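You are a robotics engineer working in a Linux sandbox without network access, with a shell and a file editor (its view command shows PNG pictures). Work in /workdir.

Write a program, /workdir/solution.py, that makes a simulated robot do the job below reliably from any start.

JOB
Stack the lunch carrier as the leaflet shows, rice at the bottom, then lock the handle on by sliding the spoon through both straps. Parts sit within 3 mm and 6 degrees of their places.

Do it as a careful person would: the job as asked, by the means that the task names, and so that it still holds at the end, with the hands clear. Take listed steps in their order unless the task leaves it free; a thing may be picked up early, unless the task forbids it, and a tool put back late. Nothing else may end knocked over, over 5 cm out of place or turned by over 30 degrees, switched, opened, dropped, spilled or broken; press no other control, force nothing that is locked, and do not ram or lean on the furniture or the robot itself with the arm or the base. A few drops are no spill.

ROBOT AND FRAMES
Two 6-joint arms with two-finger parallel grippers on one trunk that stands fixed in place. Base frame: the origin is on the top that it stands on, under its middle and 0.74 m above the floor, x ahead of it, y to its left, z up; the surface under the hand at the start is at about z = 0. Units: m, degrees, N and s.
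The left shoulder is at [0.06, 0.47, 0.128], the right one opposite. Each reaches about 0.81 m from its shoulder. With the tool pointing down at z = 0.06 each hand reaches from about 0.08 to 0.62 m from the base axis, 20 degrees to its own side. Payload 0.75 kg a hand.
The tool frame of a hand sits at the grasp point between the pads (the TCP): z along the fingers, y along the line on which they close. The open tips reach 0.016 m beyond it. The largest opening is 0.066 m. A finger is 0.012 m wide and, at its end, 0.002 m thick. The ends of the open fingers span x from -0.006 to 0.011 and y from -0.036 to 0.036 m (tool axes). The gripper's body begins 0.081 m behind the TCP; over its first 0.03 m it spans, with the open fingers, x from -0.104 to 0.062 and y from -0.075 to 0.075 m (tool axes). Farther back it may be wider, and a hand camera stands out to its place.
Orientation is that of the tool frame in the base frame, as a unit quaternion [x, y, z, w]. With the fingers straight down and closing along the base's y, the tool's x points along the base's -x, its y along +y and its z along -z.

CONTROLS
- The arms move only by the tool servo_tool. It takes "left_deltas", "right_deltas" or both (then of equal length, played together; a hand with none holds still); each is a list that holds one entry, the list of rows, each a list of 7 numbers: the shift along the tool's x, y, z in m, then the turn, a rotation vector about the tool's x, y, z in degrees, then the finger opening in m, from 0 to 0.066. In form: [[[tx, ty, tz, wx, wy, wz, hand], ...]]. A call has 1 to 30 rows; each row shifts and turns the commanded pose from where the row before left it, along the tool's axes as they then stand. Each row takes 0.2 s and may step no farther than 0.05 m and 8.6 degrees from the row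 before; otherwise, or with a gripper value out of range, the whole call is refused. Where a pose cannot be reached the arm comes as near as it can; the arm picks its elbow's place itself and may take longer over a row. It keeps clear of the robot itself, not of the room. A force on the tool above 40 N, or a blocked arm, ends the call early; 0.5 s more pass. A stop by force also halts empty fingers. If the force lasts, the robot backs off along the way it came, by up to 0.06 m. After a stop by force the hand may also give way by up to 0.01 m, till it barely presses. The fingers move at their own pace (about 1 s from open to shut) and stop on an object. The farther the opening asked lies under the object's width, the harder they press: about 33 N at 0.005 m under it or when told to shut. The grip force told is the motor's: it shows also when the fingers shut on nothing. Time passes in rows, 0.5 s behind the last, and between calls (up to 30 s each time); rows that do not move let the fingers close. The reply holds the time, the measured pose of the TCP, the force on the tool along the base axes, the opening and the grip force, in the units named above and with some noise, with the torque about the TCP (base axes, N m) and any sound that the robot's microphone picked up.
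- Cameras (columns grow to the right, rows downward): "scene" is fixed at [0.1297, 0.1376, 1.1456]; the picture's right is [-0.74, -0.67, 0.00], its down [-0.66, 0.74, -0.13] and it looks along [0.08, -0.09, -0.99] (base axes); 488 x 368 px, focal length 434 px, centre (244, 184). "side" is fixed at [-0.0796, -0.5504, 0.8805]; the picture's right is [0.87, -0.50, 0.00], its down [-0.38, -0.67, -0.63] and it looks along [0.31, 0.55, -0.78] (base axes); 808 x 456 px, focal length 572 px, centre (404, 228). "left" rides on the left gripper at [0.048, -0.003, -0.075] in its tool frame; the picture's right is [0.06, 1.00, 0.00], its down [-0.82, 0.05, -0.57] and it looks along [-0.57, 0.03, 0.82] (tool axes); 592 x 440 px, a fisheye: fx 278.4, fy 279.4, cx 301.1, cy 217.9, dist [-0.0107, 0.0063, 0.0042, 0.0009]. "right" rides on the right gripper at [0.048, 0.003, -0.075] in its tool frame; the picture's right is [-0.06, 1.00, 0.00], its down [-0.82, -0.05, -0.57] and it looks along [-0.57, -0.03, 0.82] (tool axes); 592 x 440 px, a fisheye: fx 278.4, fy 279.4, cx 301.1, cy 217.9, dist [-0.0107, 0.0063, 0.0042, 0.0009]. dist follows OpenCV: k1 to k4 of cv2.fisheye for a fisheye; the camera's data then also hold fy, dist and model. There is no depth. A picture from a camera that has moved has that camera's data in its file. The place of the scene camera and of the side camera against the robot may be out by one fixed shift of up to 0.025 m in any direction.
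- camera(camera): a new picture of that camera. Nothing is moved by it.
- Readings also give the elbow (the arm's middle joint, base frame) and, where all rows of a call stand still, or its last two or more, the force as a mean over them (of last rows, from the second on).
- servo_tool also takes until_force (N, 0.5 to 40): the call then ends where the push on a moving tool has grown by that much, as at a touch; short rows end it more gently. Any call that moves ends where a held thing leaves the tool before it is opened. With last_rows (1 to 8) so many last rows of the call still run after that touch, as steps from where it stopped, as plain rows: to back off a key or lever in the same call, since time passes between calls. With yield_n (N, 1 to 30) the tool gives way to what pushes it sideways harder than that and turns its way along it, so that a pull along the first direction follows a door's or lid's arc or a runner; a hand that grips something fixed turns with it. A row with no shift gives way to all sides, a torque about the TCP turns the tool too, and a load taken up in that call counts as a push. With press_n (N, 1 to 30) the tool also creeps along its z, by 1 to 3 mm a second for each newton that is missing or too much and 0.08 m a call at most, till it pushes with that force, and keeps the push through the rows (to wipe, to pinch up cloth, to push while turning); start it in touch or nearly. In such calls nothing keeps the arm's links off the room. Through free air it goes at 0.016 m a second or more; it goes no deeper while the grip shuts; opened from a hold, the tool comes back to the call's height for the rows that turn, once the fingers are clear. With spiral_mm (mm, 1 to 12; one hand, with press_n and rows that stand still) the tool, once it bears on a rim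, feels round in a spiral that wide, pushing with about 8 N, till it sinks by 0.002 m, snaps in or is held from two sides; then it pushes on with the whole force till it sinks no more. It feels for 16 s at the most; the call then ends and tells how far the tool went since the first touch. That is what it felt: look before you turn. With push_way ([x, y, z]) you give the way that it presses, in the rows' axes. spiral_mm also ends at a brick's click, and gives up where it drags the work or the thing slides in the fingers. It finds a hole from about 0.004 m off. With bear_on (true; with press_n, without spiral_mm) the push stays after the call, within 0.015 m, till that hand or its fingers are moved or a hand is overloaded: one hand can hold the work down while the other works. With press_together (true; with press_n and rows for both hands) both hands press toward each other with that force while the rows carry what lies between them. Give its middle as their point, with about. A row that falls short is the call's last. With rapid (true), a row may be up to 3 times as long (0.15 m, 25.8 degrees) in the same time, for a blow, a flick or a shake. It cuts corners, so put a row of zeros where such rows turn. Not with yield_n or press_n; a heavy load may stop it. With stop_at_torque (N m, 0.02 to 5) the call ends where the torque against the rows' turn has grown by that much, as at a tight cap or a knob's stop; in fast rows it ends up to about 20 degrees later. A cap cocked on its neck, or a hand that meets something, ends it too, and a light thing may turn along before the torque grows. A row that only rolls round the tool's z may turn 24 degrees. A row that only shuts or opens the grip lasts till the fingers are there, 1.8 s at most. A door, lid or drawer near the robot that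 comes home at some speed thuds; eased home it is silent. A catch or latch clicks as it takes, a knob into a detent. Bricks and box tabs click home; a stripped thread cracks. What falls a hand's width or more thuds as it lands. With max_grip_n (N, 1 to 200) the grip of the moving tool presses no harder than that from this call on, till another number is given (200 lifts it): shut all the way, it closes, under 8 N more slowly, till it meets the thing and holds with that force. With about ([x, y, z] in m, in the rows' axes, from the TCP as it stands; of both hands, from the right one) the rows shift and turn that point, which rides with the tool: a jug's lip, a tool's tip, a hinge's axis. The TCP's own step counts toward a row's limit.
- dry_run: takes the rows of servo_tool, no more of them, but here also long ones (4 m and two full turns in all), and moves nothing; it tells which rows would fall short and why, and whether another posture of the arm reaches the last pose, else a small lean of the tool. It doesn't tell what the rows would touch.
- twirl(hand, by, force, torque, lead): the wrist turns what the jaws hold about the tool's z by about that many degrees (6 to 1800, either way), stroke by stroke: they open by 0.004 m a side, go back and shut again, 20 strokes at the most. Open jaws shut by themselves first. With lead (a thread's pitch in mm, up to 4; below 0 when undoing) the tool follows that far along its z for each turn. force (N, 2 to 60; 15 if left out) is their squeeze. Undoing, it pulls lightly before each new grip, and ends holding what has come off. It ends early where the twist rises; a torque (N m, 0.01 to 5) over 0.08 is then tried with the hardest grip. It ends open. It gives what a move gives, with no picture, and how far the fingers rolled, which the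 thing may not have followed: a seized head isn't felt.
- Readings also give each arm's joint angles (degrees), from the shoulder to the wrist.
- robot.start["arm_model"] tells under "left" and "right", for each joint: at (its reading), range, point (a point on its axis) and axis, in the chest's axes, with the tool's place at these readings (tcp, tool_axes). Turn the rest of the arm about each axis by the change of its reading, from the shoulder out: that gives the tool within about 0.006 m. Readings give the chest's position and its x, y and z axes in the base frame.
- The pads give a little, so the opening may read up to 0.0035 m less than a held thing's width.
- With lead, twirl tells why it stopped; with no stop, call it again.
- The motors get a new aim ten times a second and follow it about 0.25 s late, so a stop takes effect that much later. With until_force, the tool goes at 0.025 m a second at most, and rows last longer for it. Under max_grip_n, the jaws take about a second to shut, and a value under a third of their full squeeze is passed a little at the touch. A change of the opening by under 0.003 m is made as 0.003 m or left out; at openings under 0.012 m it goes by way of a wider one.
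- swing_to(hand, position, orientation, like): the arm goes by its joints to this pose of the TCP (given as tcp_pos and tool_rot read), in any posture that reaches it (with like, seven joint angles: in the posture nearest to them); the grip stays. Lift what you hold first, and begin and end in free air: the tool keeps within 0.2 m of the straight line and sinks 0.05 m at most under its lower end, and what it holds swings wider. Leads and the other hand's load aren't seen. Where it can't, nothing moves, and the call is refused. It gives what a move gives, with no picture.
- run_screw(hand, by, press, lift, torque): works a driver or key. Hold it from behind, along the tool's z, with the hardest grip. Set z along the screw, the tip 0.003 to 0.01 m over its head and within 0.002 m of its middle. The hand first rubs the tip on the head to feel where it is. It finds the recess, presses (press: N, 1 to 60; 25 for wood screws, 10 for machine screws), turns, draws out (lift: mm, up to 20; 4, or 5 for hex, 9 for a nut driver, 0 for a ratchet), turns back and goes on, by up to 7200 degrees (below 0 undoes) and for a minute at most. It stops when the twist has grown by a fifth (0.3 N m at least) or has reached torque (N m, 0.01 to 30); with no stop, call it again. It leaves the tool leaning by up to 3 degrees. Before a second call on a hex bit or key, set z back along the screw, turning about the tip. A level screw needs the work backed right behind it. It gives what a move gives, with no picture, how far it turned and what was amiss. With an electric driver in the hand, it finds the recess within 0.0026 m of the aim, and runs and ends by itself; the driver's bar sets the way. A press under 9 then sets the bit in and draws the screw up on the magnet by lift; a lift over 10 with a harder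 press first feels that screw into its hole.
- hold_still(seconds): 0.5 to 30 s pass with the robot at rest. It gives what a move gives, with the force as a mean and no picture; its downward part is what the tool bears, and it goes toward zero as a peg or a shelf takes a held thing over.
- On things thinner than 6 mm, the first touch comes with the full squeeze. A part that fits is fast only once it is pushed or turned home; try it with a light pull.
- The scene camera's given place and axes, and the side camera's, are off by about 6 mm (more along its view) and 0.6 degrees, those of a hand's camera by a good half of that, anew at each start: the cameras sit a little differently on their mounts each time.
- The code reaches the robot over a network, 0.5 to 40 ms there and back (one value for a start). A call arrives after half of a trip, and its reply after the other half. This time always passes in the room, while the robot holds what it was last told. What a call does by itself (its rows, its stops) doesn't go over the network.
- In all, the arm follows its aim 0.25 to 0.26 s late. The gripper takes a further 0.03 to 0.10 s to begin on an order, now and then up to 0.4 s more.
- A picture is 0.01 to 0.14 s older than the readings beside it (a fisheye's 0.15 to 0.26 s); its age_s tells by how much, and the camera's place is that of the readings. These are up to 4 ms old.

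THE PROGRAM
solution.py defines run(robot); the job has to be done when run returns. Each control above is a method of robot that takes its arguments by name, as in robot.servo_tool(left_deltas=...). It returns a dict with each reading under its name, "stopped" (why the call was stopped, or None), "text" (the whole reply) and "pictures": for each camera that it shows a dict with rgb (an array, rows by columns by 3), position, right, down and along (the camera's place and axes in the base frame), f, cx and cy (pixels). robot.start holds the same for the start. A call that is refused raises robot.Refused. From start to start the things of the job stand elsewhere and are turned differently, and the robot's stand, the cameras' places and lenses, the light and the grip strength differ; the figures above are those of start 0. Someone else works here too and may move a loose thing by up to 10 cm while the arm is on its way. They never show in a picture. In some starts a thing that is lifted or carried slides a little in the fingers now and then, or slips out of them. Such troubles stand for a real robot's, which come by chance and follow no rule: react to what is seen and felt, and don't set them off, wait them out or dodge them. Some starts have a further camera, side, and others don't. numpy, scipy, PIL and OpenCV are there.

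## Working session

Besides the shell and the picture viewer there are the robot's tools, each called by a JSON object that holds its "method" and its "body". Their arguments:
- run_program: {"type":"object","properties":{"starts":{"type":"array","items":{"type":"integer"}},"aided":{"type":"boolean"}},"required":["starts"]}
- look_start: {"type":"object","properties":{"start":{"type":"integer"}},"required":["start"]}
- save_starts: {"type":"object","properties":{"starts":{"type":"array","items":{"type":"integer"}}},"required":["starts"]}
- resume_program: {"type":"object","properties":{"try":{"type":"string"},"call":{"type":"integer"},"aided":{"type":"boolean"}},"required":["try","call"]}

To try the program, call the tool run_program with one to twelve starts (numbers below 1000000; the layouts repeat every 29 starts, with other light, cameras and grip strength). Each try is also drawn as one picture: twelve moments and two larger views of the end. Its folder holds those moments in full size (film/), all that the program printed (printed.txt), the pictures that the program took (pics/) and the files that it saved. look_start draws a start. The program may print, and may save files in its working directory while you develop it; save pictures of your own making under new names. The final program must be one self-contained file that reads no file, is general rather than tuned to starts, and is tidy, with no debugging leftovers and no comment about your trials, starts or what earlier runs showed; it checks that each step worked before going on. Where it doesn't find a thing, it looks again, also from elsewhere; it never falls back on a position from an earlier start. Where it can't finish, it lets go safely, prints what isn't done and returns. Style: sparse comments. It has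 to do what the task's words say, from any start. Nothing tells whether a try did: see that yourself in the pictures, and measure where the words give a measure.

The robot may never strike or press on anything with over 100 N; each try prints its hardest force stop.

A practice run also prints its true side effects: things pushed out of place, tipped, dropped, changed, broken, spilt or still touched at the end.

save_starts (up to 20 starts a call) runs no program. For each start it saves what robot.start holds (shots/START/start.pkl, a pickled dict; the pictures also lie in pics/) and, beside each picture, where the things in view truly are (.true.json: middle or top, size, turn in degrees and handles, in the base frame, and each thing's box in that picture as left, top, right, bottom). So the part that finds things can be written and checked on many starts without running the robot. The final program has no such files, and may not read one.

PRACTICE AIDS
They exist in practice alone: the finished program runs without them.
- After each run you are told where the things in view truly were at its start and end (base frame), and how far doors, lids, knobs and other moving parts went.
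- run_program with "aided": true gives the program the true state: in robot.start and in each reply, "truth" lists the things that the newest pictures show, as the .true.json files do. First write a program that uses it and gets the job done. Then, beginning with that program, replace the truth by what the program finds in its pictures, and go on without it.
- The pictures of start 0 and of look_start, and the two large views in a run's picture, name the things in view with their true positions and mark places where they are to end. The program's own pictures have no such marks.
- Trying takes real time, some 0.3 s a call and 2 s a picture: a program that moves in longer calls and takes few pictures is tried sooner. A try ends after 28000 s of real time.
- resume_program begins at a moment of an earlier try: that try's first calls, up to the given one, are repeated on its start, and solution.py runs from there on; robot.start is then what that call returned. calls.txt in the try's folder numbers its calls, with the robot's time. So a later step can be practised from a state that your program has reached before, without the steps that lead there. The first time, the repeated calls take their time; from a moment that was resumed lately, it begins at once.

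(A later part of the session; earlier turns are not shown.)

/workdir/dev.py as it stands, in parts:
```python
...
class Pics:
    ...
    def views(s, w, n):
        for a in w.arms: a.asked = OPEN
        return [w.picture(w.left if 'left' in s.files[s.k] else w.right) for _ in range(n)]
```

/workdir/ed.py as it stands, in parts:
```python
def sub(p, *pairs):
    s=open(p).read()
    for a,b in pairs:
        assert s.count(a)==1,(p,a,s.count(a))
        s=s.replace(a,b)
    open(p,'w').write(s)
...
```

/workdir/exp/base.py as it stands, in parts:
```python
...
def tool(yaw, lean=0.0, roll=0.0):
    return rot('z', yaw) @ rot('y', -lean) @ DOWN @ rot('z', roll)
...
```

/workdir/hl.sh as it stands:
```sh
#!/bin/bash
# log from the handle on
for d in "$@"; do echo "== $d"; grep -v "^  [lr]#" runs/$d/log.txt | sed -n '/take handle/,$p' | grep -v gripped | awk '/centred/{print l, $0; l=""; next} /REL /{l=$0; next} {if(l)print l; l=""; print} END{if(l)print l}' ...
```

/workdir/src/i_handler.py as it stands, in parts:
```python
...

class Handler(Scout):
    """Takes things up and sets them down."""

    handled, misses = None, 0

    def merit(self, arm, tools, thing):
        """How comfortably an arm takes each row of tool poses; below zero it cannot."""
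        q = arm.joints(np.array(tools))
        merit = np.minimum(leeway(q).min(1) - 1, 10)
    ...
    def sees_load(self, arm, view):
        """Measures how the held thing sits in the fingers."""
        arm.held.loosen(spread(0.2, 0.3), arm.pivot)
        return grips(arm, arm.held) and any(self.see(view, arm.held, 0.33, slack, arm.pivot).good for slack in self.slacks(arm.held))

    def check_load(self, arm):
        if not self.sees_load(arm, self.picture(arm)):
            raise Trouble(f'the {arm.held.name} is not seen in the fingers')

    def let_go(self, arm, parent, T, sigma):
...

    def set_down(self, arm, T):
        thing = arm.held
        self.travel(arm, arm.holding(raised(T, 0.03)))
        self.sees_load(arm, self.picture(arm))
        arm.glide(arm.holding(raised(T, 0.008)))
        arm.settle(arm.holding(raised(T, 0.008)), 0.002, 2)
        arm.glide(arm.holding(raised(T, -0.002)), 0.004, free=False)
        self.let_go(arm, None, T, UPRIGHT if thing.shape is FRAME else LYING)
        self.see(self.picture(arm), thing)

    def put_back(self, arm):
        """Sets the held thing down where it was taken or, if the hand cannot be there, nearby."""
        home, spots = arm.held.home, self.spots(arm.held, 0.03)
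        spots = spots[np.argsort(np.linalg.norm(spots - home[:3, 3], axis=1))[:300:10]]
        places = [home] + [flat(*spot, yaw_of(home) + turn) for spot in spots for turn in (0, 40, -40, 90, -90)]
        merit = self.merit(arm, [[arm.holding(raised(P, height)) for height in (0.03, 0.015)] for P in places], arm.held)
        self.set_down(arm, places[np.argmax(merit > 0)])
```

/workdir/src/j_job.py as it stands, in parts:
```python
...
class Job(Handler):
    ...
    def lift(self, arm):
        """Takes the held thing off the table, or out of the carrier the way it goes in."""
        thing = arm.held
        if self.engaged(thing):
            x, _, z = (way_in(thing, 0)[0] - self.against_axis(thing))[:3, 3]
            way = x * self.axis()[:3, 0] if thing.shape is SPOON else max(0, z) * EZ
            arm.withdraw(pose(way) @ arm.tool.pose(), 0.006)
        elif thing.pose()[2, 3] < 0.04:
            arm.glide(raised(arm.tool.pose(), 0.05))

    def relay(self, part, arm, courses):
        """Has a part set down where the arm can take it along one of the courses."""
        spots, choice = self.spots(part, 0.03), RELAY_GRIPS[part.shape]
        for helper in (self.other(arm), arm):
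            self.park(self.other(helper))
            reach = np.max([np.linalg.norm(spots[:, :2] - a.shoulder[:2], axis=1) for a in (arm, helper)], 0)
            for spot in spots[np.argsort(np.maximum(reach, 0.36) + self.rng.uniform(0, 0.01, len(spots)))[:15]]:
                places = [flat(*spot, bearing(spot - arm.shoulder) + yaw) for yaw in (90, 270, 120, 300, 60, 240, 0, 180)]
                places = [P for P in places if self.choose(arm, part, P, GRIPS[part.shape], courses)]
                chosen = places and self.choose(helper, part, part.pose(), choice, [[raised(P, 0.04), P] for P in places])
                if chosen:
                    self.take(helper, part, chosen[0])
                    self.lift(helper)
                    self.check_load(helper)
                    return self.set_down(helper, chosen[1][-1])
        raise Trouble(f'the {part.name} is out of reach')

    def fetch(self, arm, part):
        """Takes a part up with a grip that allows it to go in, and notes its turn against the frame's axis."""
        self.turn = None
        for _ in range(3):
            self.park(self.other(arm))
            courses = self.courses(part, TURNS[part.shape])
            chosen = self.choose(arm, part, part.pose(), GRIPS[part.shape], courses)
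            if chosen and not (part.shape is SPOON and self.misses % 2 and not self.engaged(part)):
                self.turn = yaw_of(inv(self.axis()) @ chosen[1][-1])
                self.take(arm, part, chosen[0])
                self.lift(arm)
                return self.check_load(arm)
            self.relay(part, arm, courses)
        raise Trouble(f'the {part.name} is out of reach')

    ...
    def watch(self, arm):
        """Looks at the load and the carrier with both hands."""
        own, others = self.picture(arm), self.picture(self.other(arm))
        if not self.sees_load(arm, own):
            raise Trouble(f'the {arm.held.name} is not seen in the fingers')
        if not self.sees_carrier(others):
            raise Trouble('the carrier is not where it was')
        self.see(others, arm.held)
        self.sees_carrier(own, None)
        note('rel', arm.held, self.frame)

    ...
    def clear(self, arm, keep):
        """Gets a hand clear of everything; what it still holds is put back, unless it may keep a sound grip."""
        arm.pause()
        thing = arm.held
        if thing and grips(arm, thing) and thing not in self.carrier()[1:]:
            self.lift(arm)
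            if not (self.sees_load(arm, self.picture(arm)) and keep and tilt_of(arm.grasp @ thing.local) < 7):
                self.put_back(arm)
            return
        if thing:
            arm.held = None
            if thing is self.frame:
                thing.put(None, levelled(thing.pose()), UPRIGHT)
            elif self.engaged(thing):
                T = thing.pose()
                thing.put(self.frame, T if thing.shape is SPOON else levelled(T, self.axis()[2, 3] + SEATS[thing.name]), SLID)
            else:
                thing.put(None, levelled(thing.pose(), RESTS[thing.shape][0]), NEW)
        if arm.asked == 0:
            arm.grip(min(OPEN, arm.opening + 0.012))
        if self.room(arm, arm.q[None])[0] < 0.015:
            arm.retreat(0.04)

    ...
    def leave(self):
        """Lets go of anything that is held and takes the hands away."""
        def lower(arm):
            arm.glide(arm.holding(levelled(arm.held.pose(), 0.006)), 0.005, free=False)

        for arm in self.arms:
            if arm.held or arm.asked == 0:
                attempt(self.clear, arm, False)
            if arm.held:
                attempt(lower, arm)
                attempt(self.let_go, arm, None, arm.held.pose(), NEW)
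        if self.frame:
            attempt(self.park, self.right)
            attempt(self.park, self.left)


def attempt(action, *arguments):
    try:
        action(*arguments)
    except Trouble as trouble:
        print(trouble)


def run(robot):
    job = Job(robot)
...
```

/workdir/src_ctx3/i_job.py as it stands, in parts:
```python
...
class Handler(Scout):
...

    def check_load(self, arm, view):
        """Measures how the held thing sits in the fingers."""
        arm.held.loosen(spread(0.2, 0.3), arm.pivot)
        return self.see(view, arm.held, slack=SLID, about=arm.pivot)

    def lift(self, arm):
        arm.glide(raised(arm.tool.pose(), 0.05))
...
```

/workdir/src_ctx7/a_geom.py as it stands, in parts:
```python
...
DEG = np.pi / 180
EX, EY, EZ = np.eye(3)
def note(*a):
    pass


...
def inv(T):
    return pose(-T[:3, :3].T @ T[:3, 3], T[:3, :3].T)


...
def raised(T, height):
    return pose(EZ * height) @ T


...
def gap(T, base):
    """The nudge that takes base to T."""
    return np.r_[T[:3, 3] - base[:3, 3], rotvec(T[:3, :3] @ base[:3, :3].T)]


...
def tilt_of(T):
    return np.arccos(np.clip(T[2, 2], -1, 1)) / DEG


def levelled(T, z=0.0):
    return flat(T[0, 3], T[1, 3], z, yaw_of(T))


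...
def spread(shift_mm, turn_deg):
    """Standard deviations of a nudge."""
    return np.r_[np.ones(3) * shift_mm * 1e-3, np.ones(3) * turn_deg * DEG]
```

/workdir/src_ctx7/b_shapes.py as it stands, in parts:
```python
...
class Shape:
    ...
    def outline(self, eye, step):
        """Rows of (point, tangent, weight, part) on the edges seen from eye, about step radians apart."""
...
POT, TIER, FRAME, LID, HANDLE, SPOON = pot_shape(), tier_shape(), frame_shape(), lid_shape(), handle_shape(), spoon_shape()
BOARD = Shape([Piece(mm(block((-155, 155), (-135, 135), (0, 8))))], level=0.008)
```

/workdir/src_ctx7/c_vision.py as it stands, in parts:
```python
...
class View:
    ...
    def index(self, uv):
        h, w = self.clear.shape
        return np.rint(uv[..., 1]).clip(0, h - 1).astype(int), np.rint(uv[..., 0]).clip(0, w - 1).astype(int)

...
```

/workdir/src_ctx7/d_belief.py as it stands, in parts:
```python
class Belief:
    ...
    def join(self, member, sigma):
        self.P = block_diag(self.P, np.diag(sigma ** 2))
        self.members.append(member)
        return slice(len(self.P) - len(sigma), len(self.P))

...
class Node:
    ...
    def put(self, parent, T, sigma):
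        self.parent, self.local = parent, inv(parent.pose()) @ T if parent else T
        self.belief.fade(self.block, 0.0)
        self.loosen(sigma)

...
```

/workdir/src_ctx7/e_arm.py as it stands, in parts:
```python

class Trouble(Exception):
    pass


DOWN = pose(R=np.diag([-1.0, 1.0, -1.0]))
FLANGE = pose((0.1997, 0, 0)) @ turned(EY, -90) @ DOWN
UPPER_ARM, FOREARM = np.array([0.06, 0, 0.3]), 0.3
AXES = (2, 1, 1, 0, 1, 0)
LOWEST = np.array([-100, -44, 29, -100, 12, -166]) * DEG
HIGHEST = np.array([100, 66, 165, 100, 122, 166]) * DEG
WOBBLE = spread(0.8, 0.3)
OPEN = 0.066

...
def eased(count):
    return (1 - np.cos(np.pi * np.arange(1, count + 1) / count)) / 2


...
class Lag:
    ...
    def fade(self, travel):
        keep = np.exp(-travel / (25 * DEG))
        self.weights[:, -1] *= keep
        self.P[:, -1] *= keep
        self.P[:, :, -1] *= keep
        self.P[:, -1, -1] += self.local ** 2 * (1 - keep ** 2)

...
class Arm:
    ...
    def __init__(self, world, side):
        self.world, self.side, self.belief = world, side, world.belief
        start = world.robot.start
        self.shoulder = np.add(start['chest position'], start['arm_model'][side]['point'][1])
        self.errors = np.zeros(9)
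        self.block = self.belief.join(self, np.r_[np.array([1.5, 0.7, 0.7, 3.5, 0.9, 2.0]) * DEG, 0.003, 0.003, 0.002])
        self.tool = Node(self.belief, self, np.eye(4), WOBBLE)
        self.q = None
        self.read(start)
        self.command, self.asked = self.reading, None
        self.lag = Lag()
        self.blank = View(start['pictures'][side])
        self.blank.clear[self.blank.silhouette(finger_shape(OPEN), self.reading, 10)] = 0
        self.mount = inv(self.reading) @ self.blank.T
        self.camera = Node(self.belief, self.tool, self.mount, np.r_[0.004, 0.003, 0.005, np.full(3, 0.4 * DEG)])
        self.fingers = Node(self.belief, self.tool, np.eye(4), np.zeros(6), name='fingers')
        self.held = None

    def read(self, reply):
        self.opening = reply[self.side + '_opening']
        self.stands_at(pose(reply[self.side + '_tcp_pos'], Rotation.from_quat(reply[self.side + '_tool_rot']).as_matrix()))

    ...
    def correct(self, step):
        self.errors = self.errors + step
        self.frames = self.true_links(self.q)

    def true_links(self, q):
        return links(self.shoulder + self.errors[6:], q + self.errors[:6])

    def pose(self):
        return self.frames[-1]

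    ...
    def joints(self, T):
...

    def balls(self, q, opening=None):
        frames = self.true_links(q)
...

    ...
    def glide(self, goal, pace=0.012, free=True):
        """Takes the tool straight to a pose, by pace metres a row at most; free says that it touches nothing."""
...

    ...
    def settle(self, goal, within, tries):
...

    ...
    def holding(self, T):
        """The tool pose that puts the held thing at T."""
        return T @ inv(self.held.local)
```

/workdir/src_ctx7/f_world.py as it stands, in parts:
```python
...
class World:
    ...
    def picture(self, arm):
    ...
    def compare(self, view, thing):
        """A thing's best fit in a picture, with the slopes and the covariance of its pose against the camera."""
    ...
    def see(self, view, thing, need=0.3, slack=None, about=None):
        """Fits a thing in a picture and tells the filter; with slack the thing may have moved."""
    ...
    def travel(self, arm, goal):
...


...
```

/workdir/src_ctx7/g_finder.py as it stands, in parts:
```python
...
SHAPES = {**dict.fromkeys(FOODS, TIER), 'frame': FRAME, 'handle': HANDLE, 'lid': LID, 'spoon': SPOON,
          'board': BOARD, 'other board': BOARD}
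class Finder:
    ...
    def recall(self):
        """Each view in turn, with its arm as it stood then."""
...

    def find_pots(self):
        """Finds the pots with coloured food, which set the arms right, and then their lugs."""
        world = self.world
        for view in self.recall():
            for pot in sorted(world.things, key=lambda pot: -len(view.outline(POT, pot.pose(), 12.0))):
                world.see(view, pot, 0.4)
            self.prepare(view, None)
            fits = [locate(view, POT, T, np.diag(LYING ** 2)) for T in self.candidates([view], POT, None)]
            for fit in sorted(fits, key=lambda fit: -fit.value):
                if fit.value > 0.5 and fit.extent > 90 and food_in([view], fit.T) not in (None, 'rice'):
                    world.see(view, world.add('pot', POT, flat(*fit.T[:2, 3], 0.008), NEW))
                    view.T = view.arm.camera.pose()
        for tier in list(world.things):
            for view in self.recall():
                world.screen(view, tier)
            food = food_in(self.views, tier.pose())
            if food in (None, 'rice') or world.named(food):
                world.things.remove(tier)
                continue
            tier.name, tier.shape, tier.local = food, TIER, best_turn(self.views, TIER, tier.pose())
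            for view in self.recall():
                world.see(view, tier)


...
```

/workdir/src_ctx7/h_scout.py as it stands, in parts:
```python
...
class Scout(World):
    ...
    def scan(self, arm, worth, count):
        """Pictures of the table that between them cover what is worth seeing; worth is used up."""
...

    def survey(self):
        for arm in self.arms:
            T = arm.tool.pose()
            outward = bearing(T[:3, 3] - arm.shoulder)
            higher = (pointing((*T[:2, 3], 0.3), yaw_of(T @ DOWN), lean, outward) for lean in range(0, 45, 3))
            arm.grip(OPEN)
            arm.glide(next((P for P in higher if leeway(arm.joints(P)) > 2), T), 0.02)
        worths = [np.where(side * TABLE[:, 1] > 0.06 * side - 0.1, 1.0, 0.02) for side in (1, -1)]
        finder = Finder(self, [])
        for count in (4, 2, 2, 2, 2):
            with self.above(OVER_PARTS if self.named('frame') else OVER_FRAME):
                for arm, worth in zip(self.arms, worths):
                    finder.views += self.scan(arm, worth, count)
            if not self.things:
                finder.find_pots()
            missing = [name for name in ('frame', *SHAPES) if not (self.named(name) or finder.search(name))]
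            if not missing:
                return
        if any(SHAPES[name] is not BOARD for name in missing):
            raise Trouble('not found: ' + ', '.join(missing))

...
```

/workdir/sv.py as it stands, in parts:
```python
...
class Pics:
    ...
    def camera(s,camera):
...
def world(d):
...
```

```bash
cd /workdir && sed -n '/take spoon/,$p' runs/027_start2942/log.txt | grep -v "#.* frame\|#.* handle" | cut -c1-170 | head -32; ./hl.sh 027_start2921; python - <<'EOF'
import glob,cv2,numpy as np
d='/workdir/runs/026_start2942/'
f=[p for p in sorted(glob.glob(d+'pics/*t.png')) if 396<=int(p.split('/')[-1][:3])<=438]
print([p.split('/')[-1][:5] for p in f])
f=f[-12:]
ims=[]
for p in f:
    im=cv2.resize(cv2.imread(p),(444,330)); cv2.putText(im,p.split('/')[-1][:5],(2,14),0,.55,(0,255,255),2); ims.append(im)
cv2.imwrite('/workdir/v/m.png',np.vstack([np.hstack(ims[i:i+4]) for i in range(0,12,4)]))
EOF
```

```text
[352 635s] take spoon right q [ 23.  21. 100.   2.  56. -65.]
  r#355 spoon s0.79 e202 u2 d1.8/0.5
  r#358 spoon s0.76 e187 u3 d1.1/0.6
[361 651s] gripped 0.0284
  r#363 spoon s0.73 e136 u19 d26.7/16.3
  r#369 spoon s0.08 e137 u1 d0.2/0.3
  r#369 spoon s0.37 e137 u2 d19.8/11.3 JUMP
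  l#369 spoon s0.10 e141 u3 d2.8/0.2
[369 668s] REL spoon est [-192.3,-16.4,236.4] y-10.1 t5.2 true [-217.8,2.6,193.0] y-1 t37 frame t0 err[-1.0,-3.0]
  r#372 spoon s0.11 e136 u1 d0.7/0.3
  r#372 spoon s0.58 e71 u23 d79.2/47.1 JUMP
  l#372 spoon s0.18 e58 u0 d1.1/0.7
[372 672s] REL spoon est [-217.5,15.2,166.0] y20.4 t42.2 true [-227.2,15.0,192.0] y9 t35 frame t0 err[-1.0,-3.0]
[372 672s] TROUBLE a pose is out of the right arm's reach
  r#375 spoon s0.52 e71 u1 d1.0/0.4
  r#377 spoon s0.06 e75 u1 d0.6/0.3
  r#377 spoon s0.06 e75 u1 d0.6/0.3
  r#383 spoon s0.51 e79 u14 d12.2/5.9
[392 708s] search spoon [0.68,0.67,0.64]
  r#392 spoon s0.82 e183 u0 d0.6/0.4
  r#392 spoon s0.86 e186 u0 d0.3/0.2
  r#392 spoon s0.81 e160 u0 d0.4/0.1
[393 718s] take spoon right q [ 22.  18. 107.   2.  53. -70.]
  r#395 spoon s0.72 e158 u3 d2.0/0.9
  r#398 spoon s0.70 e186 u1 d0.7/0.2
[401 732s] gripped 0.0284
  r#403 spoon s0.65 e170 u1 d3.8/1.7
  r#409 spoon s0.65 e169 u0 d0.4/0.1
  l#409 spoon s0.37 e99 u9 d1.7/1.4
[409 747s] REL spoon est [-202.2,0.8,238.9] y0.2 t1.1 true [-202.2,1.3,237.0] y-1 t2 frame t0 err[-0.0,-3.0]
  r#415 spoon s0.67 e167 u1 d0.6/0.3
  l#415 spoon s0.50 e100 u5 d0.7/0.8
== 027_start2921
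[338 611s] take handle right
[368 658s] handle est [-0.3,-0.6,279.7] y-0.1 t0.3 true [-0.9,-0.4,280.0] y0 t0 C 0 [  0.   0. 252.] [ 0.3  0.7 -1.6]
[374 664s] handle est [0.8,-0.1,258.2] y0.3 t0.3 true [0.0,-0.0,258.0] y1 t1 C 1 [  0.    0.  229.7] [-0.9  0.  -0.8]
[378 668s] handle est [1.2,1.4,257.9] y0.2 t2.6 true [0.1,2.2,258.0] y1 t4
[379 674s] take spoon right
[452 761s] spoon est [23.4,0.1,231.6] y-0.2 t0.2 true [22.8,0.3,231.0] y1 t0 C 2 [-23.4   0.  232.3] [-0.  -0.1 -0.7]
[458 764s] handle est [1.1,2.4,258.1] y0.6 t4.1 true [0.1,2.2,258.0] y1 t4
[459 772s] take handle right
[490 810s] handle est [-0.4,-0.5,257.9] y-0.1 t0.5 true [-0.9,-0.4,258.0] y0 t1 C 6 [  0.    0.5 229.7] [ 0.5 -0.2 -1.1]
[494 814s] handle est [-0.0,-2.1,258.1] y-0.1 t3.5 true [-1.0,-2.6,258.0] y0 t4
[495 819s] take handle right
[520 855s] handle est [0.0,0.3,258.1] y0.3 t0.1 true [-0.9,-0.4,258.0] y1 t0 C 3 [  0.   -0.1 229.7] [-0.  -0.1 -0.9]
[524 858s] handle est [0.2,2.2,257.9] y0.3 t4.0 true [0.1,2.2,258.0] y1 t4
[525 863s] take handle right
[560 913s] handle est [-0.6,-0.3,259.4] y0.2 t0.6 true [-1.4,-1.7,259.0] y0 t1 C 11 [  0.    0.3 229.7] [ 0.8 -0.2  0.4]
[564 918s] handle est [-0.7,-1.9,257.5] y0.1 t2.8 true [-1.0,-2.6,257.0] y0 t3
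[566 927s] take handle right
[599 969s] handle est [0.4,0.6,259.2] y-0.1 t0.2 true [-0.4,0.9,259.0] y0 t0 C 8 [  0.   -0.4 229.7] [-0.4 -0.2  0.2]
[607 978s] spoon est [20.4,0.6,231.5] y-0.2 t0.6 true [19.7,0.0,231.0] y0 t0
[607 978s] TROUBLE the spoon does not sit in its place
[612 991s] take spoon right
[632 1015s] spoon est [23.5,0.3,231.9] y0.0 t0.3 true [21.9,-0.1,231.0] y1 t1 C 1 [-23.4   0.  232.3] [-0.1 -0.3 -0.4]
[638 1019s] handle est [-0.3,2.6,257.5] y0.2 t3.5 true [-1.2,2.7,257.0] y0 t3
[639 1027s] take handle right
[672 1073s] handle est [0.6,-0.1,258.9] y0.2 t0.1 true [0.4,-0.9,259.0] y1 t0 C 10 [  0.   -0.1 229.7] [-0.7  0.1 -0.1]
[680 1081s] spoon est [23.7,-0.3,231.6] y0.5 t0.4 true [22.3,-1.0,231.0] y1 t0
[683 1095s] end real 1298 cpu 232
['397_r', '400_r', '407_r', '409_l', '412_r', '413_l', '416_r', '417_l', '422_r', '423_l', '426_r', '427_l', '431_r', '434_r', '438_r']
```

View /workdir/v/m.png

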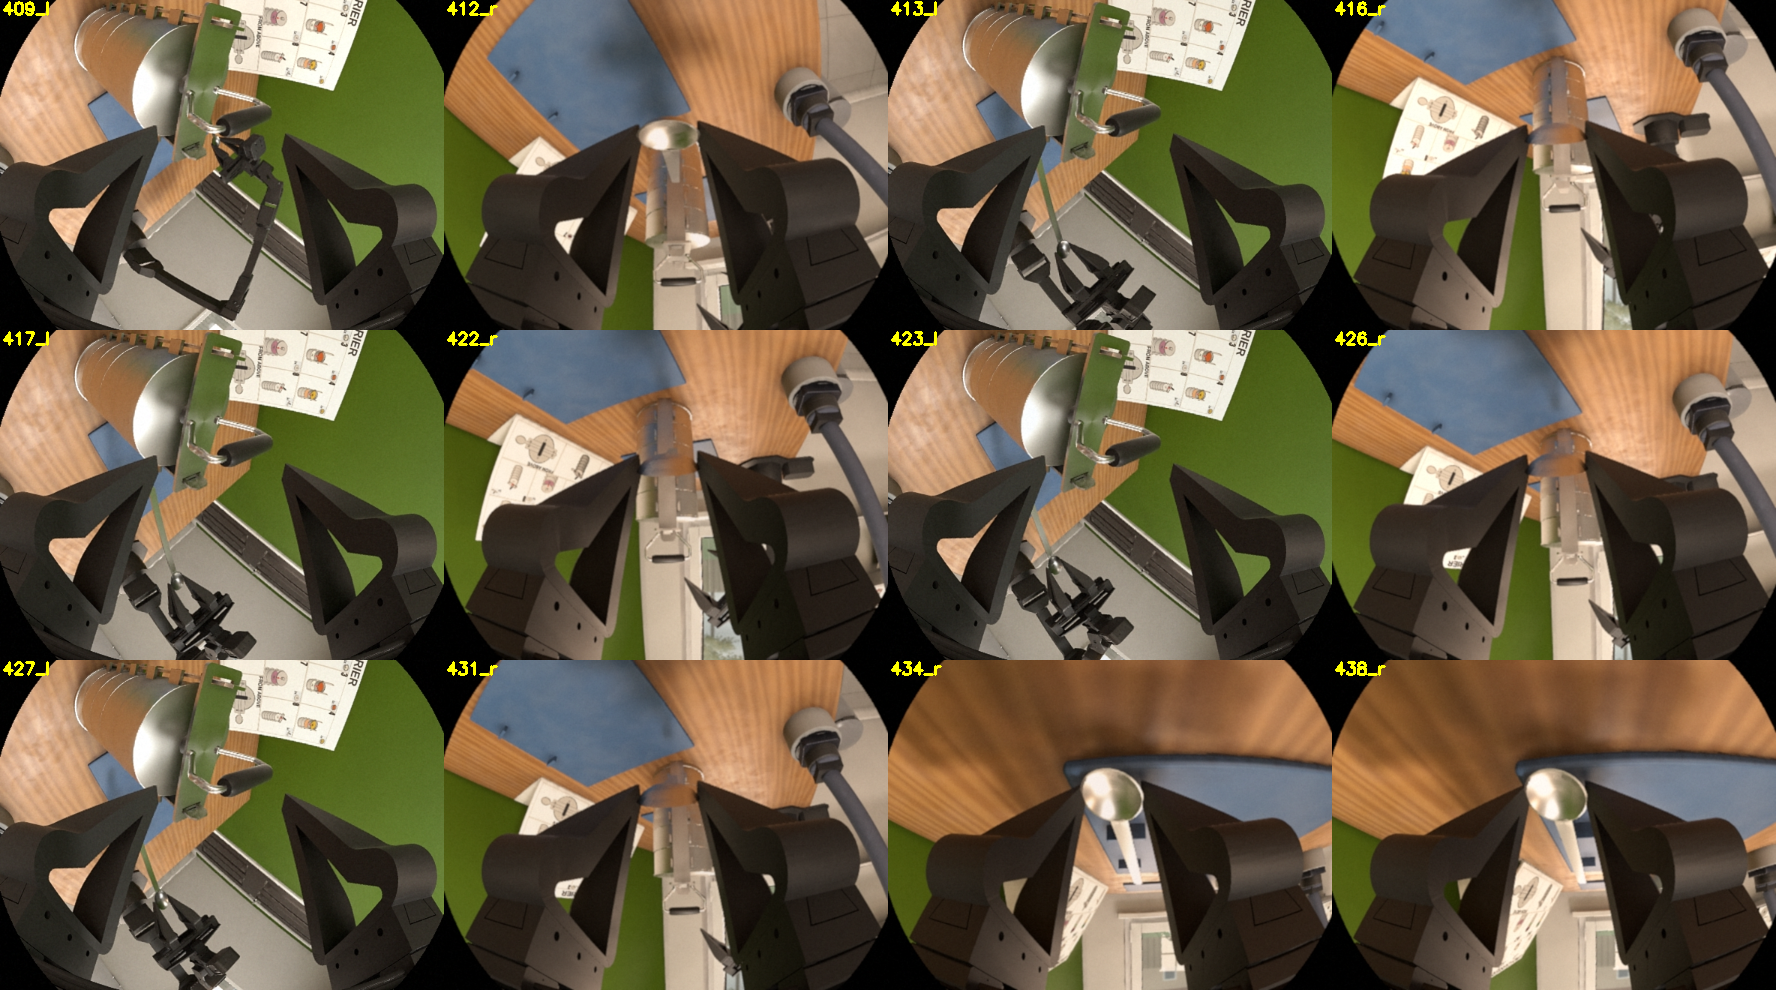

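```bash
cd /workdir && for d in runs/01[5-9]* runs/02*; do [ -f $d/log.txt ] && awk -v d=${d#runs/} '/take spoon/{t=1} t&&/gripped/{g=$NF; t=2; next} t==2&&/r#.* spoon/{print d,g,$3,$6; t=0}' $d/log.txt; done | awk '{split($4,a,"/"); printf "%s:%s:%s  ", $1,$2*1000,a[2]} END{print ""}' | sed 's/_start/ /g' | fold -w 200; cat exp/log.py exp/rec.py | head -90; grep -n "SPOON" -A8 src/b_shapes.py | head -30
```

```text
015 10:28.3:0.3  015 10:27.4:0.4  015 11:28.1:3.1  015 12:28.3:0.7  015 14:28.2:1.6  015 8:28.3:2.2  015 9:28.1:2.1  017 13:28.3:2.0  017 15:28.3:2.2  017 17:27.9:0.6  017 18:28.2:2.4  017 19:28.2:0.3
  017 20:28.3:1.4  018 21:28.1:2.1  018 22:28.2:1.1  018 23:28.2:1.1  018 24:28.4:0.5  018 25:28.3:0.9  018 26:28.1:0.8  018 26:28.1:3.5  018 26:0:2.3  018 26:0:1.9  018 26:0:1.7  018 26:0:2.4  019 0:
27.7:0.4  019 19:28.2:0.6  019 24:28.4:0.3  019 26:28.1:1.4  019 27:28.2:0.3  019 28:28.1:1.2  020 101:28.2:0.3  020 101:28.2:0.9  020 102:28.2:0.9  020 102:28.2:1.9  020 102:28.2:2.2  020 103:28.3:3.
4  020 103:28.3:17.8  020 103:28.3:11.3  020 103:28.3:1.6  020 104:28.2:0.2  020 104:28.2:0.5  020 105:28.2:0.6  020 105:28.2:1.9  020 106:28.2:0.1  020 106:28.2:0.5  023 2904:28.3:1.5  024 2900:28.1:
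0.7  024 2910:28.3:0.5  024 2911:28.1:1.0  024 2912:28.3:0.7  024 2913:28.3:2.5  024 2914:28.3:2.2  024 2915:28.3:1.5  024 2916:28:0.6  024 2917:28.3:17.9  024 2917:28.3:1.6  024 2918:28.3:1.2  024 29
19:28.4:0.8  024 2920:28.2:0.5  027 2921:28.3:0.5  027 2921:28.3:2.8  027 2935:28.1:0.6  027 2937:28.2:0.4  027 2942:28.4:16.3  027 2942:28.4:1.7  
import os, sys, traceback
LOG = open('log.txt', 'w'); REC = []; MOVES = []; HV = []; JOB = []
def tilt_of(T): return np.arccos(np.clip(T[2, 2], -1, 1)) / DEG
_init = Job.__init__
def init(s, r): _init(s, r); JOB.append(s)
Job.__init__ = init
def truth_of(name):
    c = [t for k, t in REC[0].truth.items() if name in k]
    return c[0] if len(c) == 1 else None
def note(*a):
    if not REC: return
    r = REC[0]; s = ' '.join(map(str, a)) if a[0] not in ('see', 'move') else ''
    if a[0] == 'move':
        arm, before, path, way, free = a[1:]
        MOVES.append(dict(n=r.n, side=arm.side, before=before, goal=path[-1], rows=len(path), way=way, free=free, q=arm.q, cmd=posture(arm.shoulder, arm.command), held=arm.held and arm.held.name, text=r.last['text'], force=r.last[arm.side + '_wrist_force']))
        return
    if a[0] == 'see':
        v, t, f = a[1:]
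        if t.name == 'fingers' and f.share > .45: return
        s = f"  {v.arm.side[0]}#{v.__dict__.setdefault('n', r.n)} {t.name} s{f.share:.2f} e{f.extent:.0f} u{f.surprise:.0f} d{np.linalg.norm(f.shift[:3])*1000:.1f}/{np.linalg.norm(f.shift[3:])/DEG:.1f}{' JUMP' if f.jumped else ''}"
        v.__dict__.setdefault('fits', []).append((t.shape, f.T, v.T, list(v.screens)))
        if v.n == r.n: draw(v)
        if False:
            HV.append(dict(n=r.n, side=v.arm.side, T=v.T, f=v.f, c=v.c, k=v.k, image=cv2.imencode('.png', v.image.round().clip(0, 255).astype(np.uint8))[1], clear=cv2.imencode('.png', v.clear)[1], balls=v.balls,
                           things={x.name: x.pose() for x in JOB[0].things}, fit=f.T, held=t.parent is JOB[0].right.tool, truth=truth_of('handle'), frame=truth_of('frame'), stacked=JOB[0].stacked))
    elif a[0] == 'rel':
        t, fr = a[1:]; u, w = truth_of(t.name), truth_of('frame'); E = inv(levelled(fr.pose())) @ t.pose()
        h = u['size'][2] / 2 - (0.0043 if t.shape is SPOON else 0) if u else 0
        s = f"REL {t.name} est {(carry(E, (0, 0, h)) * 1000).round(1).tolist()} y{wrap(yaw_of(E), 180):.1f} t{tilt_of(E):.1f}"
        if u and w:
            F = flat(*w['centre'][:2], 0, yaw_of(fr.pose()) + wrap(w['yaw'] - yaw_of(fr.pose()), 180))
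            s += f" true {(carry(inv(F), u['centre']) * 1000).round(1).tolist()} y{wrap(u['yaw'] - w['yaw'], 180):.0f} t{u['tilt']} frame t{w['tilt']} err{((fr.pose()[:2, 3] - w['centre'][:2]) * 1000).round().tolist()}"
    LOG.write((s if a[0] == 'see' else f'[{r.n} {r.last["time_s"] if r.__dict__.get("last") else 0:.0f}s] ' + s).replace(', ', ',') + '\n'); LOG.flush()
def draw(v):
    im = cv2.resize(np.ascontiguousarray(v.image[..., ::-1].clip(0, 255).astype(np.uint8)), None, fx=2, fy=2, interpolation=cv2.INTER_CUBIC); keep = v.T, v.screens
    for shape, T, v.T, v.screens in v.fits:
        for x, y in (v.pixels(carry(T, v.outline(shape, T, 4.0)[:, :3])) + .5) * 2 - .5:
            cv2.circle(im, (int(x * 16), int(y * 16)), 14, (0, 255, 255), -1, cv2.LINE_AA, 4)
    v.T, v.screens = keep; cv2.imwrite(f'fit_{v.n:03d}.jpg', im)
class Counter(Recorder):
    def __getattr__(s, name):
        def call(**kw):
            r = getattr(s.robot, name)(**kw); s.n += 1; s.note(r)
            if name != 'camera': s.last = r
            if r.get('stopped'): note('STOP', r['stopped'])
            return r
        return call
_run = run
def run(robot):
    REC.append(Counter(robot)); t0 = time.time()
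    try: _run(REC[0])
    except Exception: note(traceback.format_exc()); print(traceback.format_exc()[-600:])
    pickle.dump(MOVES, open('moves.pkl', 'wb')); pickle.dump({k: v for k, v in robot.start.items() if k != 'pictures'}, open('start.pkl', 'wb'))
    note('end real', round(time.time() - t0), 'cpu', round(time.process_time()))
import pickle, time
np.set_printoptions(precision=4, suppress=True, linewidth=200)
class Recorder:
    def __init__(s, robot):
        s.robot = robot; s.start = robot.start; s.Refused = robot.Refused; s.calls = []; s.truth = {}; s.n = 0
        s.note(robot.start)
    def note(s, r):
        for t in r.get('truth', []): s.truth[t['name'] + ('' if 'board' not in t['name'] else ' L' if t['centre'][1] > 0 else ' R')] = t
    def __getattr__(s, name):
        def call(**kw):
            r = getattr(s.robot, name)(**kw); s.n += 1; s.note(r); s.last = r if name != 'camera' else s.__dict__.get('last')
            k = dict(r)
            if r.get('pictures'): k['pictures'] = {c: dict(p, rgb=cv2.imencode('.png', p['rgb'])[1]) for c, p in r['pictures'].items()}
            s.calls.append((name, kw, k)); return r
        return call
    def save(s): pickle.dump({'start': s.start, 'calls': s.calls}, open('rec.pkl', 'wb'))
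160:POT, TIER, FRAME, LID, HANDLE, SPOON = pot_shape(), tier_shape(), frame_shape(), lid_shape(), handle_shape(), spoon_shape()
161-BOARD = Shape([Piece(mm(block((-155, 155), (-135, 135), (0, 8))))], level=0.008)
```

```bash
cd /workdir && grep -n "def spoon_shape" -A12 src/b_shapes.py; grep -n "def finger_shape" -A12 src/b_shapes.py; python - <<'EOF'
import glob,cv2,numpy as np,re
ims=[]
for d,ks in (('020_start103',(1,2)),('024_start2917',(0,)),('027_start2942',(0,)),('020_start103',(0,3)),('024_start2917',(1,)),('027_start2942',(1,)),('027_start2937',(0,)),('024_start2910',(0,)),('024_start2913',(0,)),('024_start2920',(0,))):
    L=open(f'runs/{d}/log.txt').read()
    m=re.findall(r'take spoon.*?gripped[^\n]*\n(?:[^\n]*\n)*?  r#(\d+) spoon [^\n]*/([\d.]+)',L,re.S)
    for k in ks:
        im=cv2.imread(f'runs/{d}/fit_{int(m[k][0]):03d}.jpg')[250:470,450:750]; im=cv2.resize(im,None,fx=1.45,fy=1.45,interpolation=cv2.INTER_CUBIC)
        cv2.putText(im,f'{d[9:]} {m[k][1]}',(2,16),0,.6,(0,255,255),2); ims.append(im)
cv2.imwrite('/workdir/v/m.png',np.vstack([np.hstack(ims[i:i+4]) for i in range(0,12,4)]))
EOF
```

```text
143:def spoon_shape():
144-    stem = block((-85, 62), (-5.1, 5.1), (2.7, 3))
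145-    tip = np.vstack([block((-95.2, -85), (-5.1, 5.1), (2.7, 3)), block([-100.8], (-2.2, 2.2), (2.7, 3))])
146-    bowl = lathe((0.5, -4), (1, 3.2), n=32) * (21.5, 14.2, 1) + (78.3, 0, 0)
147-    underside = block((-95, 60), (-4.8, 4.8), (0, 2.6))
148-    pieces = [Piece(mm(stem)), Piece(mm(bowl), 1.5, 1), Piece(mm(tip), 3.0, 2), Piece(mm(underside), 0.0)]
149-    return Shape(pieces, level=0.003, period=360)
150-
151-
152-def finger_shape(opening):
153-    wedge = np.vstack([block((-0.7, 9), (0, 2), [15]), [(18.8, 7.1, -38.4), (19.9, 24.8, -38), (-25.4, 6.9, -54), (-20, 24, -54)]])
154-    root = np.vstack([block([26.5], (6.7, 25.6), [-44.5]), block([29], (6.7, 25.6), [-56]),
155-                      block((-27, 23), (7, 25.6), (-50, -76))])
152:def finger_shape(opening):
153-    wedge = np.vstack([block((-0.7, 9), (0, 2), [15]), [(18.8, 7.1, -38.4), (19.9, 24.8, -38), (-25.4, 6.9, -54), (-20, 24, -54)]])
154-    root = np.vstack([block([26.5], (6.7, 25.6), [-44.5]), block([29], (6.7, 25.6), [-56]),
155-                      block((-27, 23), (7, 25.6), (-50, -76))])
156-    return Shape([Piece(mm(part * (1, side, 1)) + side * EY * opening / 2, weight)
157-                  for side in (-1, 1) for part, weight in ((wedge, 1.0), (root, 0.0))])
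158-
159-
160-POT, TIER, FRAME, LID, HANDLE, SPOON = pot_shape(), tier_shape(), frame_shape(), lid_shape(), handle_shape(), spoon_shape()
161-BOARD = Shape([Piece(mm(block((-155, 155), (-135, 135), (0, 8))))], level=0.008)
```

View /workdir/v/m.png

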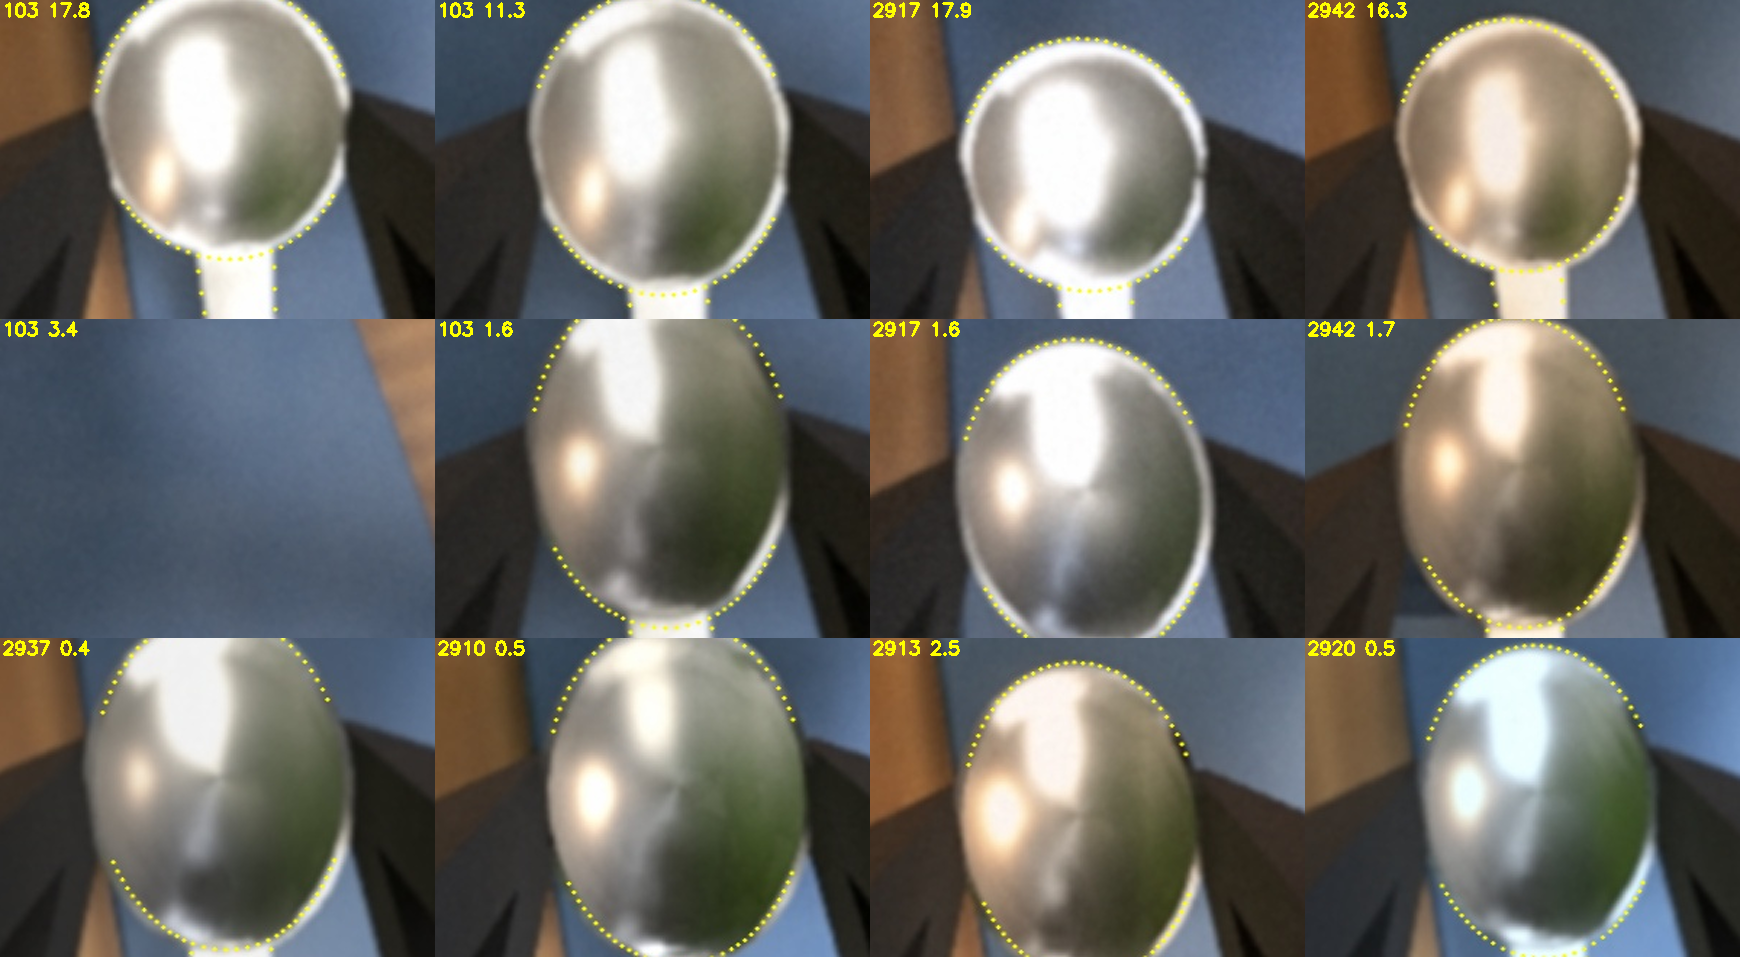

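```bash
cd /workdir && python - <<'EOF'
import glob,re,collections,numpy as np
A=collections.defaultdict(list); J=collections.defaultdict(list)
for f in sorted(glob.glob('runs/01[5-9]*/log.txt')+glob.glob('runs/02[1-9]*/log.txt')):
    L=open(f).read()
    for seg in re.split(r'\] take ',L)[1:]:
        name,side=seg.split()[:2]
        if 'gripped' not in seg: continue
        seg=seg.split('gripped')[1].split('TROUBLE')[0]
        m=re.findall(rf'  {side[0]}#\d+ {name} s([\d.]+) e\d+ u\d+ d[\d.]+/([\d.]+)( JUMP)?',seg)
        k=name if name in('lid','handle','spoon','frame') else 'tier'
        if m: A[k].append(float(m[0][1]))
        J[k]+=[float(x[1]) for x in m[1:] if float(x[1])>5 and float(x[0])>.33]
for k in A: print(k,len(A[k]),np.percentile(A[k],[50,90]).round(1),sorted(A[k])[-8:],'later',sorted(J[k])[-12:])
EOF
grep -n "def tilt_of" -A3 src/*.py; cat exp/fault.py
```

```text
frame 42 [0.4 0.7] [0.6, 0.6, 0.6, 0.7, 0.8, 0.8, 1.9, 3.6] later []
tier 231 [1.4 3.9] [5.4, 5.4, 5.6, 5.6, 5.6, 5.9, 5.9, 6.0] later [5.4, 6.3, 6.6, 9.2, 10.5, 11.0]
lid 41 [1.1 1.6] [1.4, 1.5, 1.5, 1.6, 1.7, 1.7, 1.8, 1.9] later []
handle 105 [0.7 1.3] [1.5, 1.5, 1.7, 1.8, 2.3, 2.7, 2.8, 4.5] later []
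spoon 46 [1.1 2.6] [2.2, 2.4, 2.5, 2.8, 3.1, 3.5, 16.3, 17.9] later [5.4, 5.4, 7.7, 10.4, 11.3, 43.3, 47.1]
src/a_geom.py:89:def tilt_of(T):
src/a_geom.py-90-    return np.arccos(np.clip(T[2, 2], -1, 1)) / DEG
src/a_geom.py-91-
src/a_geom.py-92-
# dev only: the test itself opens the fingers once per listed part, to exercise the recovery code
FR = np.random.default_rng()
FAULTS = {'lid': FR.uniform(.015, .05), 'handle': FR.uniform(.015, .05), 'spoon': FR.uniform(.015, .05), 'frame': 0.008}
_servo = Arm.servo
def servo(s, rows):
    t = s.held
    if t and t.name in FAULTS and len(rows) > 2:
        T, z0 = s.reading, s.__dict__.setdefault('z0', {}).setdefault(t.name, s.reading[2, 3])
        for i, r in enumerate(rows):
            T = T @ pose(r[:3], spin(np.array(r[3:6]) * DEG))
            if T[2, 3] - z0 > FAULTS[t.name]:
                _servo(s, rows[:i + 1]); _servo(s, [[0.0] * 6 + [min(OPEN, s.opening + .02)]] * 3); _servo(s, [[0.0] * 7] * 3)
                note('FAULT', t.name, round(FAULTS.pop(t.name), 3)); s.command = s.reading
                JOB[0].robot.robot.hold_still(seconds=0.5)
                raise Trouble('test drop')
    return _servo(s, rows)
Arm.servo = servo
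```

```bash
cd /workdir && python - <<'EOF'
from ed import *
# --- spoon that pivots in the fingers, and no repeated pressing
sub('src/i_handler.py',
('''    def check_load(self, arm):
        if not self.sees_load(arm, self.picture(arm)):
            raise Trouble(f'the {arm.held.name} is not seen in the fingers')
''','''    def check_load(self, arm, view):
        if not self.sees_load(arm, view):
            raise Trouble(f'the {arm.held.name} is not seen in the fingers')
        if arm.load_tilt() > (9 if arm.held.shape is SPOON else 18):
            raise Trouble(f'the {arm.held.name} has turned in the fingers')
'''),
('''    def set_down(self, arm, T):
        thing = arm.held
        self.travel(arm, arm.holding(raised(T, 0.03)))
        self.sees_load(arm, self.picture(arm))
        arm.glide(arm.holding(raised(T, 0.008)))
        arm.settle(arm.holding(raised(T, 0.008)), 0.002, 2)
        arm.glide(arm.holding(raised(T, -0.002)), 0.004, free=False)
''','''    def set_down(self, arm, T):
        """Lowers the held thing and lets go at T, or where its way down is stopped."""
        thing = arm.held
        if thing.shape is SPOON:
            arc = arc_down(arm, T)
            self.travel(arm, raised(arc[0], 0.008))
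            attempt(arm.play, arm.joints(arc), False)
        else:
            self.travel(arm, arm.holding(raised(T, 0.03)))
            self.sees_load(arm, self.picture(arm))
            attempt(lower, arm, T)
'''),
('''class Handler(Scout):''','''def lower(arm, T):
    arm.glide(arm.holding(raised(T, 0.008)))
    arm.settle(arm.holding(raised(T, 0.008)), 0.002, 2)
    arm.glide(arm.holding(raised(T, -0.002)), 0.004, free=False)


def arc_down(arm, T):
    """Tool poses that lay the spoon at T in an arc about its tip, so that it turns back if it hangs in the fingers."""
    length = arm.pivot[0] - SPOON.balls[:, 0].min()
    steepest = np.arcsin(np.clip(gap(arm.tool.pose(), T @ arm.grasp)[2] / length, 0.25, 0.8))
    angles = steepest * (1 - eased(int(25 * steepest) + 6))
    return np.array([T @ pose(length * ((np.cos(a) - 1) * EX + np.sin(a) * EZ)) @ arm.grasp for a in angles])


class Handler(Scout):'''),
("[[arm.holding(raised(P, height)) for height in (0.03, 0.015)] for P in places]","[[raised(P, height) @ arm.grasp for height in (0.03, 0.015)] for P in places]"))
sub('src/e_arm.py',
('''class Trouble(Exception):
    pass
''','''class Trouble(Exception):
    pass


def attempt(action, *arguments):
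    try:
        action(*arguments)
    except Trouble as trouble:
        print(trouble)
'''),
('''        return T @ inv(self.held.local)
''','''        return T @ inv(self.held.local)

    def load_tilt(self):
        """Degrees by which the held thing has tipped since it was gripped."""
        return tilt_of(self.grasp @ self.held.local)
'''),
("WOBBLE = spread(0.8, 0.3)\n","ARM_ERRORS = np.r_[np.array([1.5, 0.7, 0.7, 3.5, 0.9, 2.0]) * DEG, 0.003, 0.003, 0.002]\nMOUNT_ERRORS = np.r_[0.004, 0.003, 0.005, np.full(3, 0.4 * DEG)]\nWOBBLE = spread(0.8, 0.3)\n"),
("self.belief.join(self, np.r_[np.array([1.5, 0.7, 0.7, 3.5, 0.9, 2.0]) * DEG, 0.003, 0.003, 0.002])","self.belief.join(self, ARM_ERRORS)"),
("self.mount, np.r_[0.004, 0.003, 0.005, np.full(3, 0.4 * DEG)])","self.mount, MOUNT_ERRORS)"),
('''    def true_links(self, q):''','''    def forget(self):
        """Drops all that pictures have told about this arm's errors."""
        self.belief.fade(self.block, 0.0)
        self.belief.P[self.block, self.block] = np.diag(ARM_ERRORS ** 2)
        self.correct(-self.errors)
        self.tool.put(self, self.pose(), WOBBLE)
        self.camera.put(self.tool, self.pose() @ self.mount, MOUNT_ERRORS)

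    def true_links(self, q):'''))
sub('src/j_job.py',
('''def attempt(action, *arguments):
    try:
        action(*arguments)
    except Trouble as trouble:
        print(trouble)


''',''),
("self.check_load(helper)","self.check_load(helper, self.picture(helper))"),
("return self.check_load(arm)","return self.check_load(arm, self.picture(arm))"),
('''        if not self.sees_load(arm, own):
            raise Trouble(f'the {arm.held.name} is not seen in the fingers')
''','''        self.check_load(arm, own)
'''),
("elif thing.pose()[2, 3] < 0.04:","elif (arm.tool.pose() @ inv(arm.grasp))[2, 3] < 0.04:"),
("tilt_of(arm.grasp @ thing.local) < 7","arm.load_tilt() < 7"),
('''        def lower(arm):
            arm.glide(arm.holding(levelled(arm.held.pose(), 0.006)), 0.005, free=False)

''',''),
("attempt(lower, arm)\n","attempt(lower, arm, levelled(arm.held.pose(), BOARD.level))\n"))
# --- survey
sub('src/g_finder.py',
('''            for pot in sorted(world.things, key=lambda pot: -len(view.outline(POT, pot.pose(), 12.0))):
                world.see(view, pot, 0.4)
''','''            view.screens = []
            sizes = {pot: view.outline(POT, pot.pose())[:, 6].sum() for pot in world.things}
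            for pot in sorted(sizes, key=sizes.get, reverse=True):
                if sizes[pot] > 70:
                    world.see(view, pot, 0.45)
'''),
('''    def find_pots(self):''','''    def agreement(self):
        """The share of all known outlines that is found, for the hand whose pictures agree with them less."""
        found, shown = np.zeros((2, 2))
        for view in self.recall():
            for thing in self.world.things:
                if thing.shape is not BOARD:
                    fit, side = self.world.compare(view, thing)[0], self.world.arms.index(view.arm)
                    found[side] += fit.found.sum()
                    shown[side] += fit.extent
        note('agreement', (found / (shown + 1)).round(2), shown.round())
        return (found / (shown + 1)).min()

    def find_pots(self):'''))
sub('src/h_scout.py',
('''                for arm, worth in zip(self.arms, worths):
                    finder.views += self.scan(arm, worth, count)
''','''                finder.views[:0] = [view for arm, worth in zip(self.arms, worths) for view in self.scan(arm, worth, count)]
'''),
('''            if not missing:
                return
''','''            if finder.agreement() < 0.42:
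                self.things, missing = [], list(SHAPES)
                for arm in self.arms:
                    arm.forget()
            elif not missing:
                return
'''))
EOF
ls shots | tr '\n' ' '; ls runs | grep "^01[5-9]\|^02" | wc -l; df -h /workdir | tail -1; cat build.py | tail -12
```

```text
0 1 10 11 12 13 14 15 16 17 18 19 2 20 21 22 23 24 25 26 27 28 2900 2904 2937 2942 3 4 5 6 7 8 9 83
/dev/vda        252G  8.5G   73G  11% /
import glob, sys
src=''.join(open(f).read() for f in sorted(glob.glob('/workdir/src/*.py')))
for extra in sys.argv[1:]: src+='\n\n'+open(f'/workdir/exp/{extra}.py').read()
open('/workdir/solution.py','w').write(src)
compile(src,'solution.py','exec'); print(len(src.splitlines()),'lines')
```

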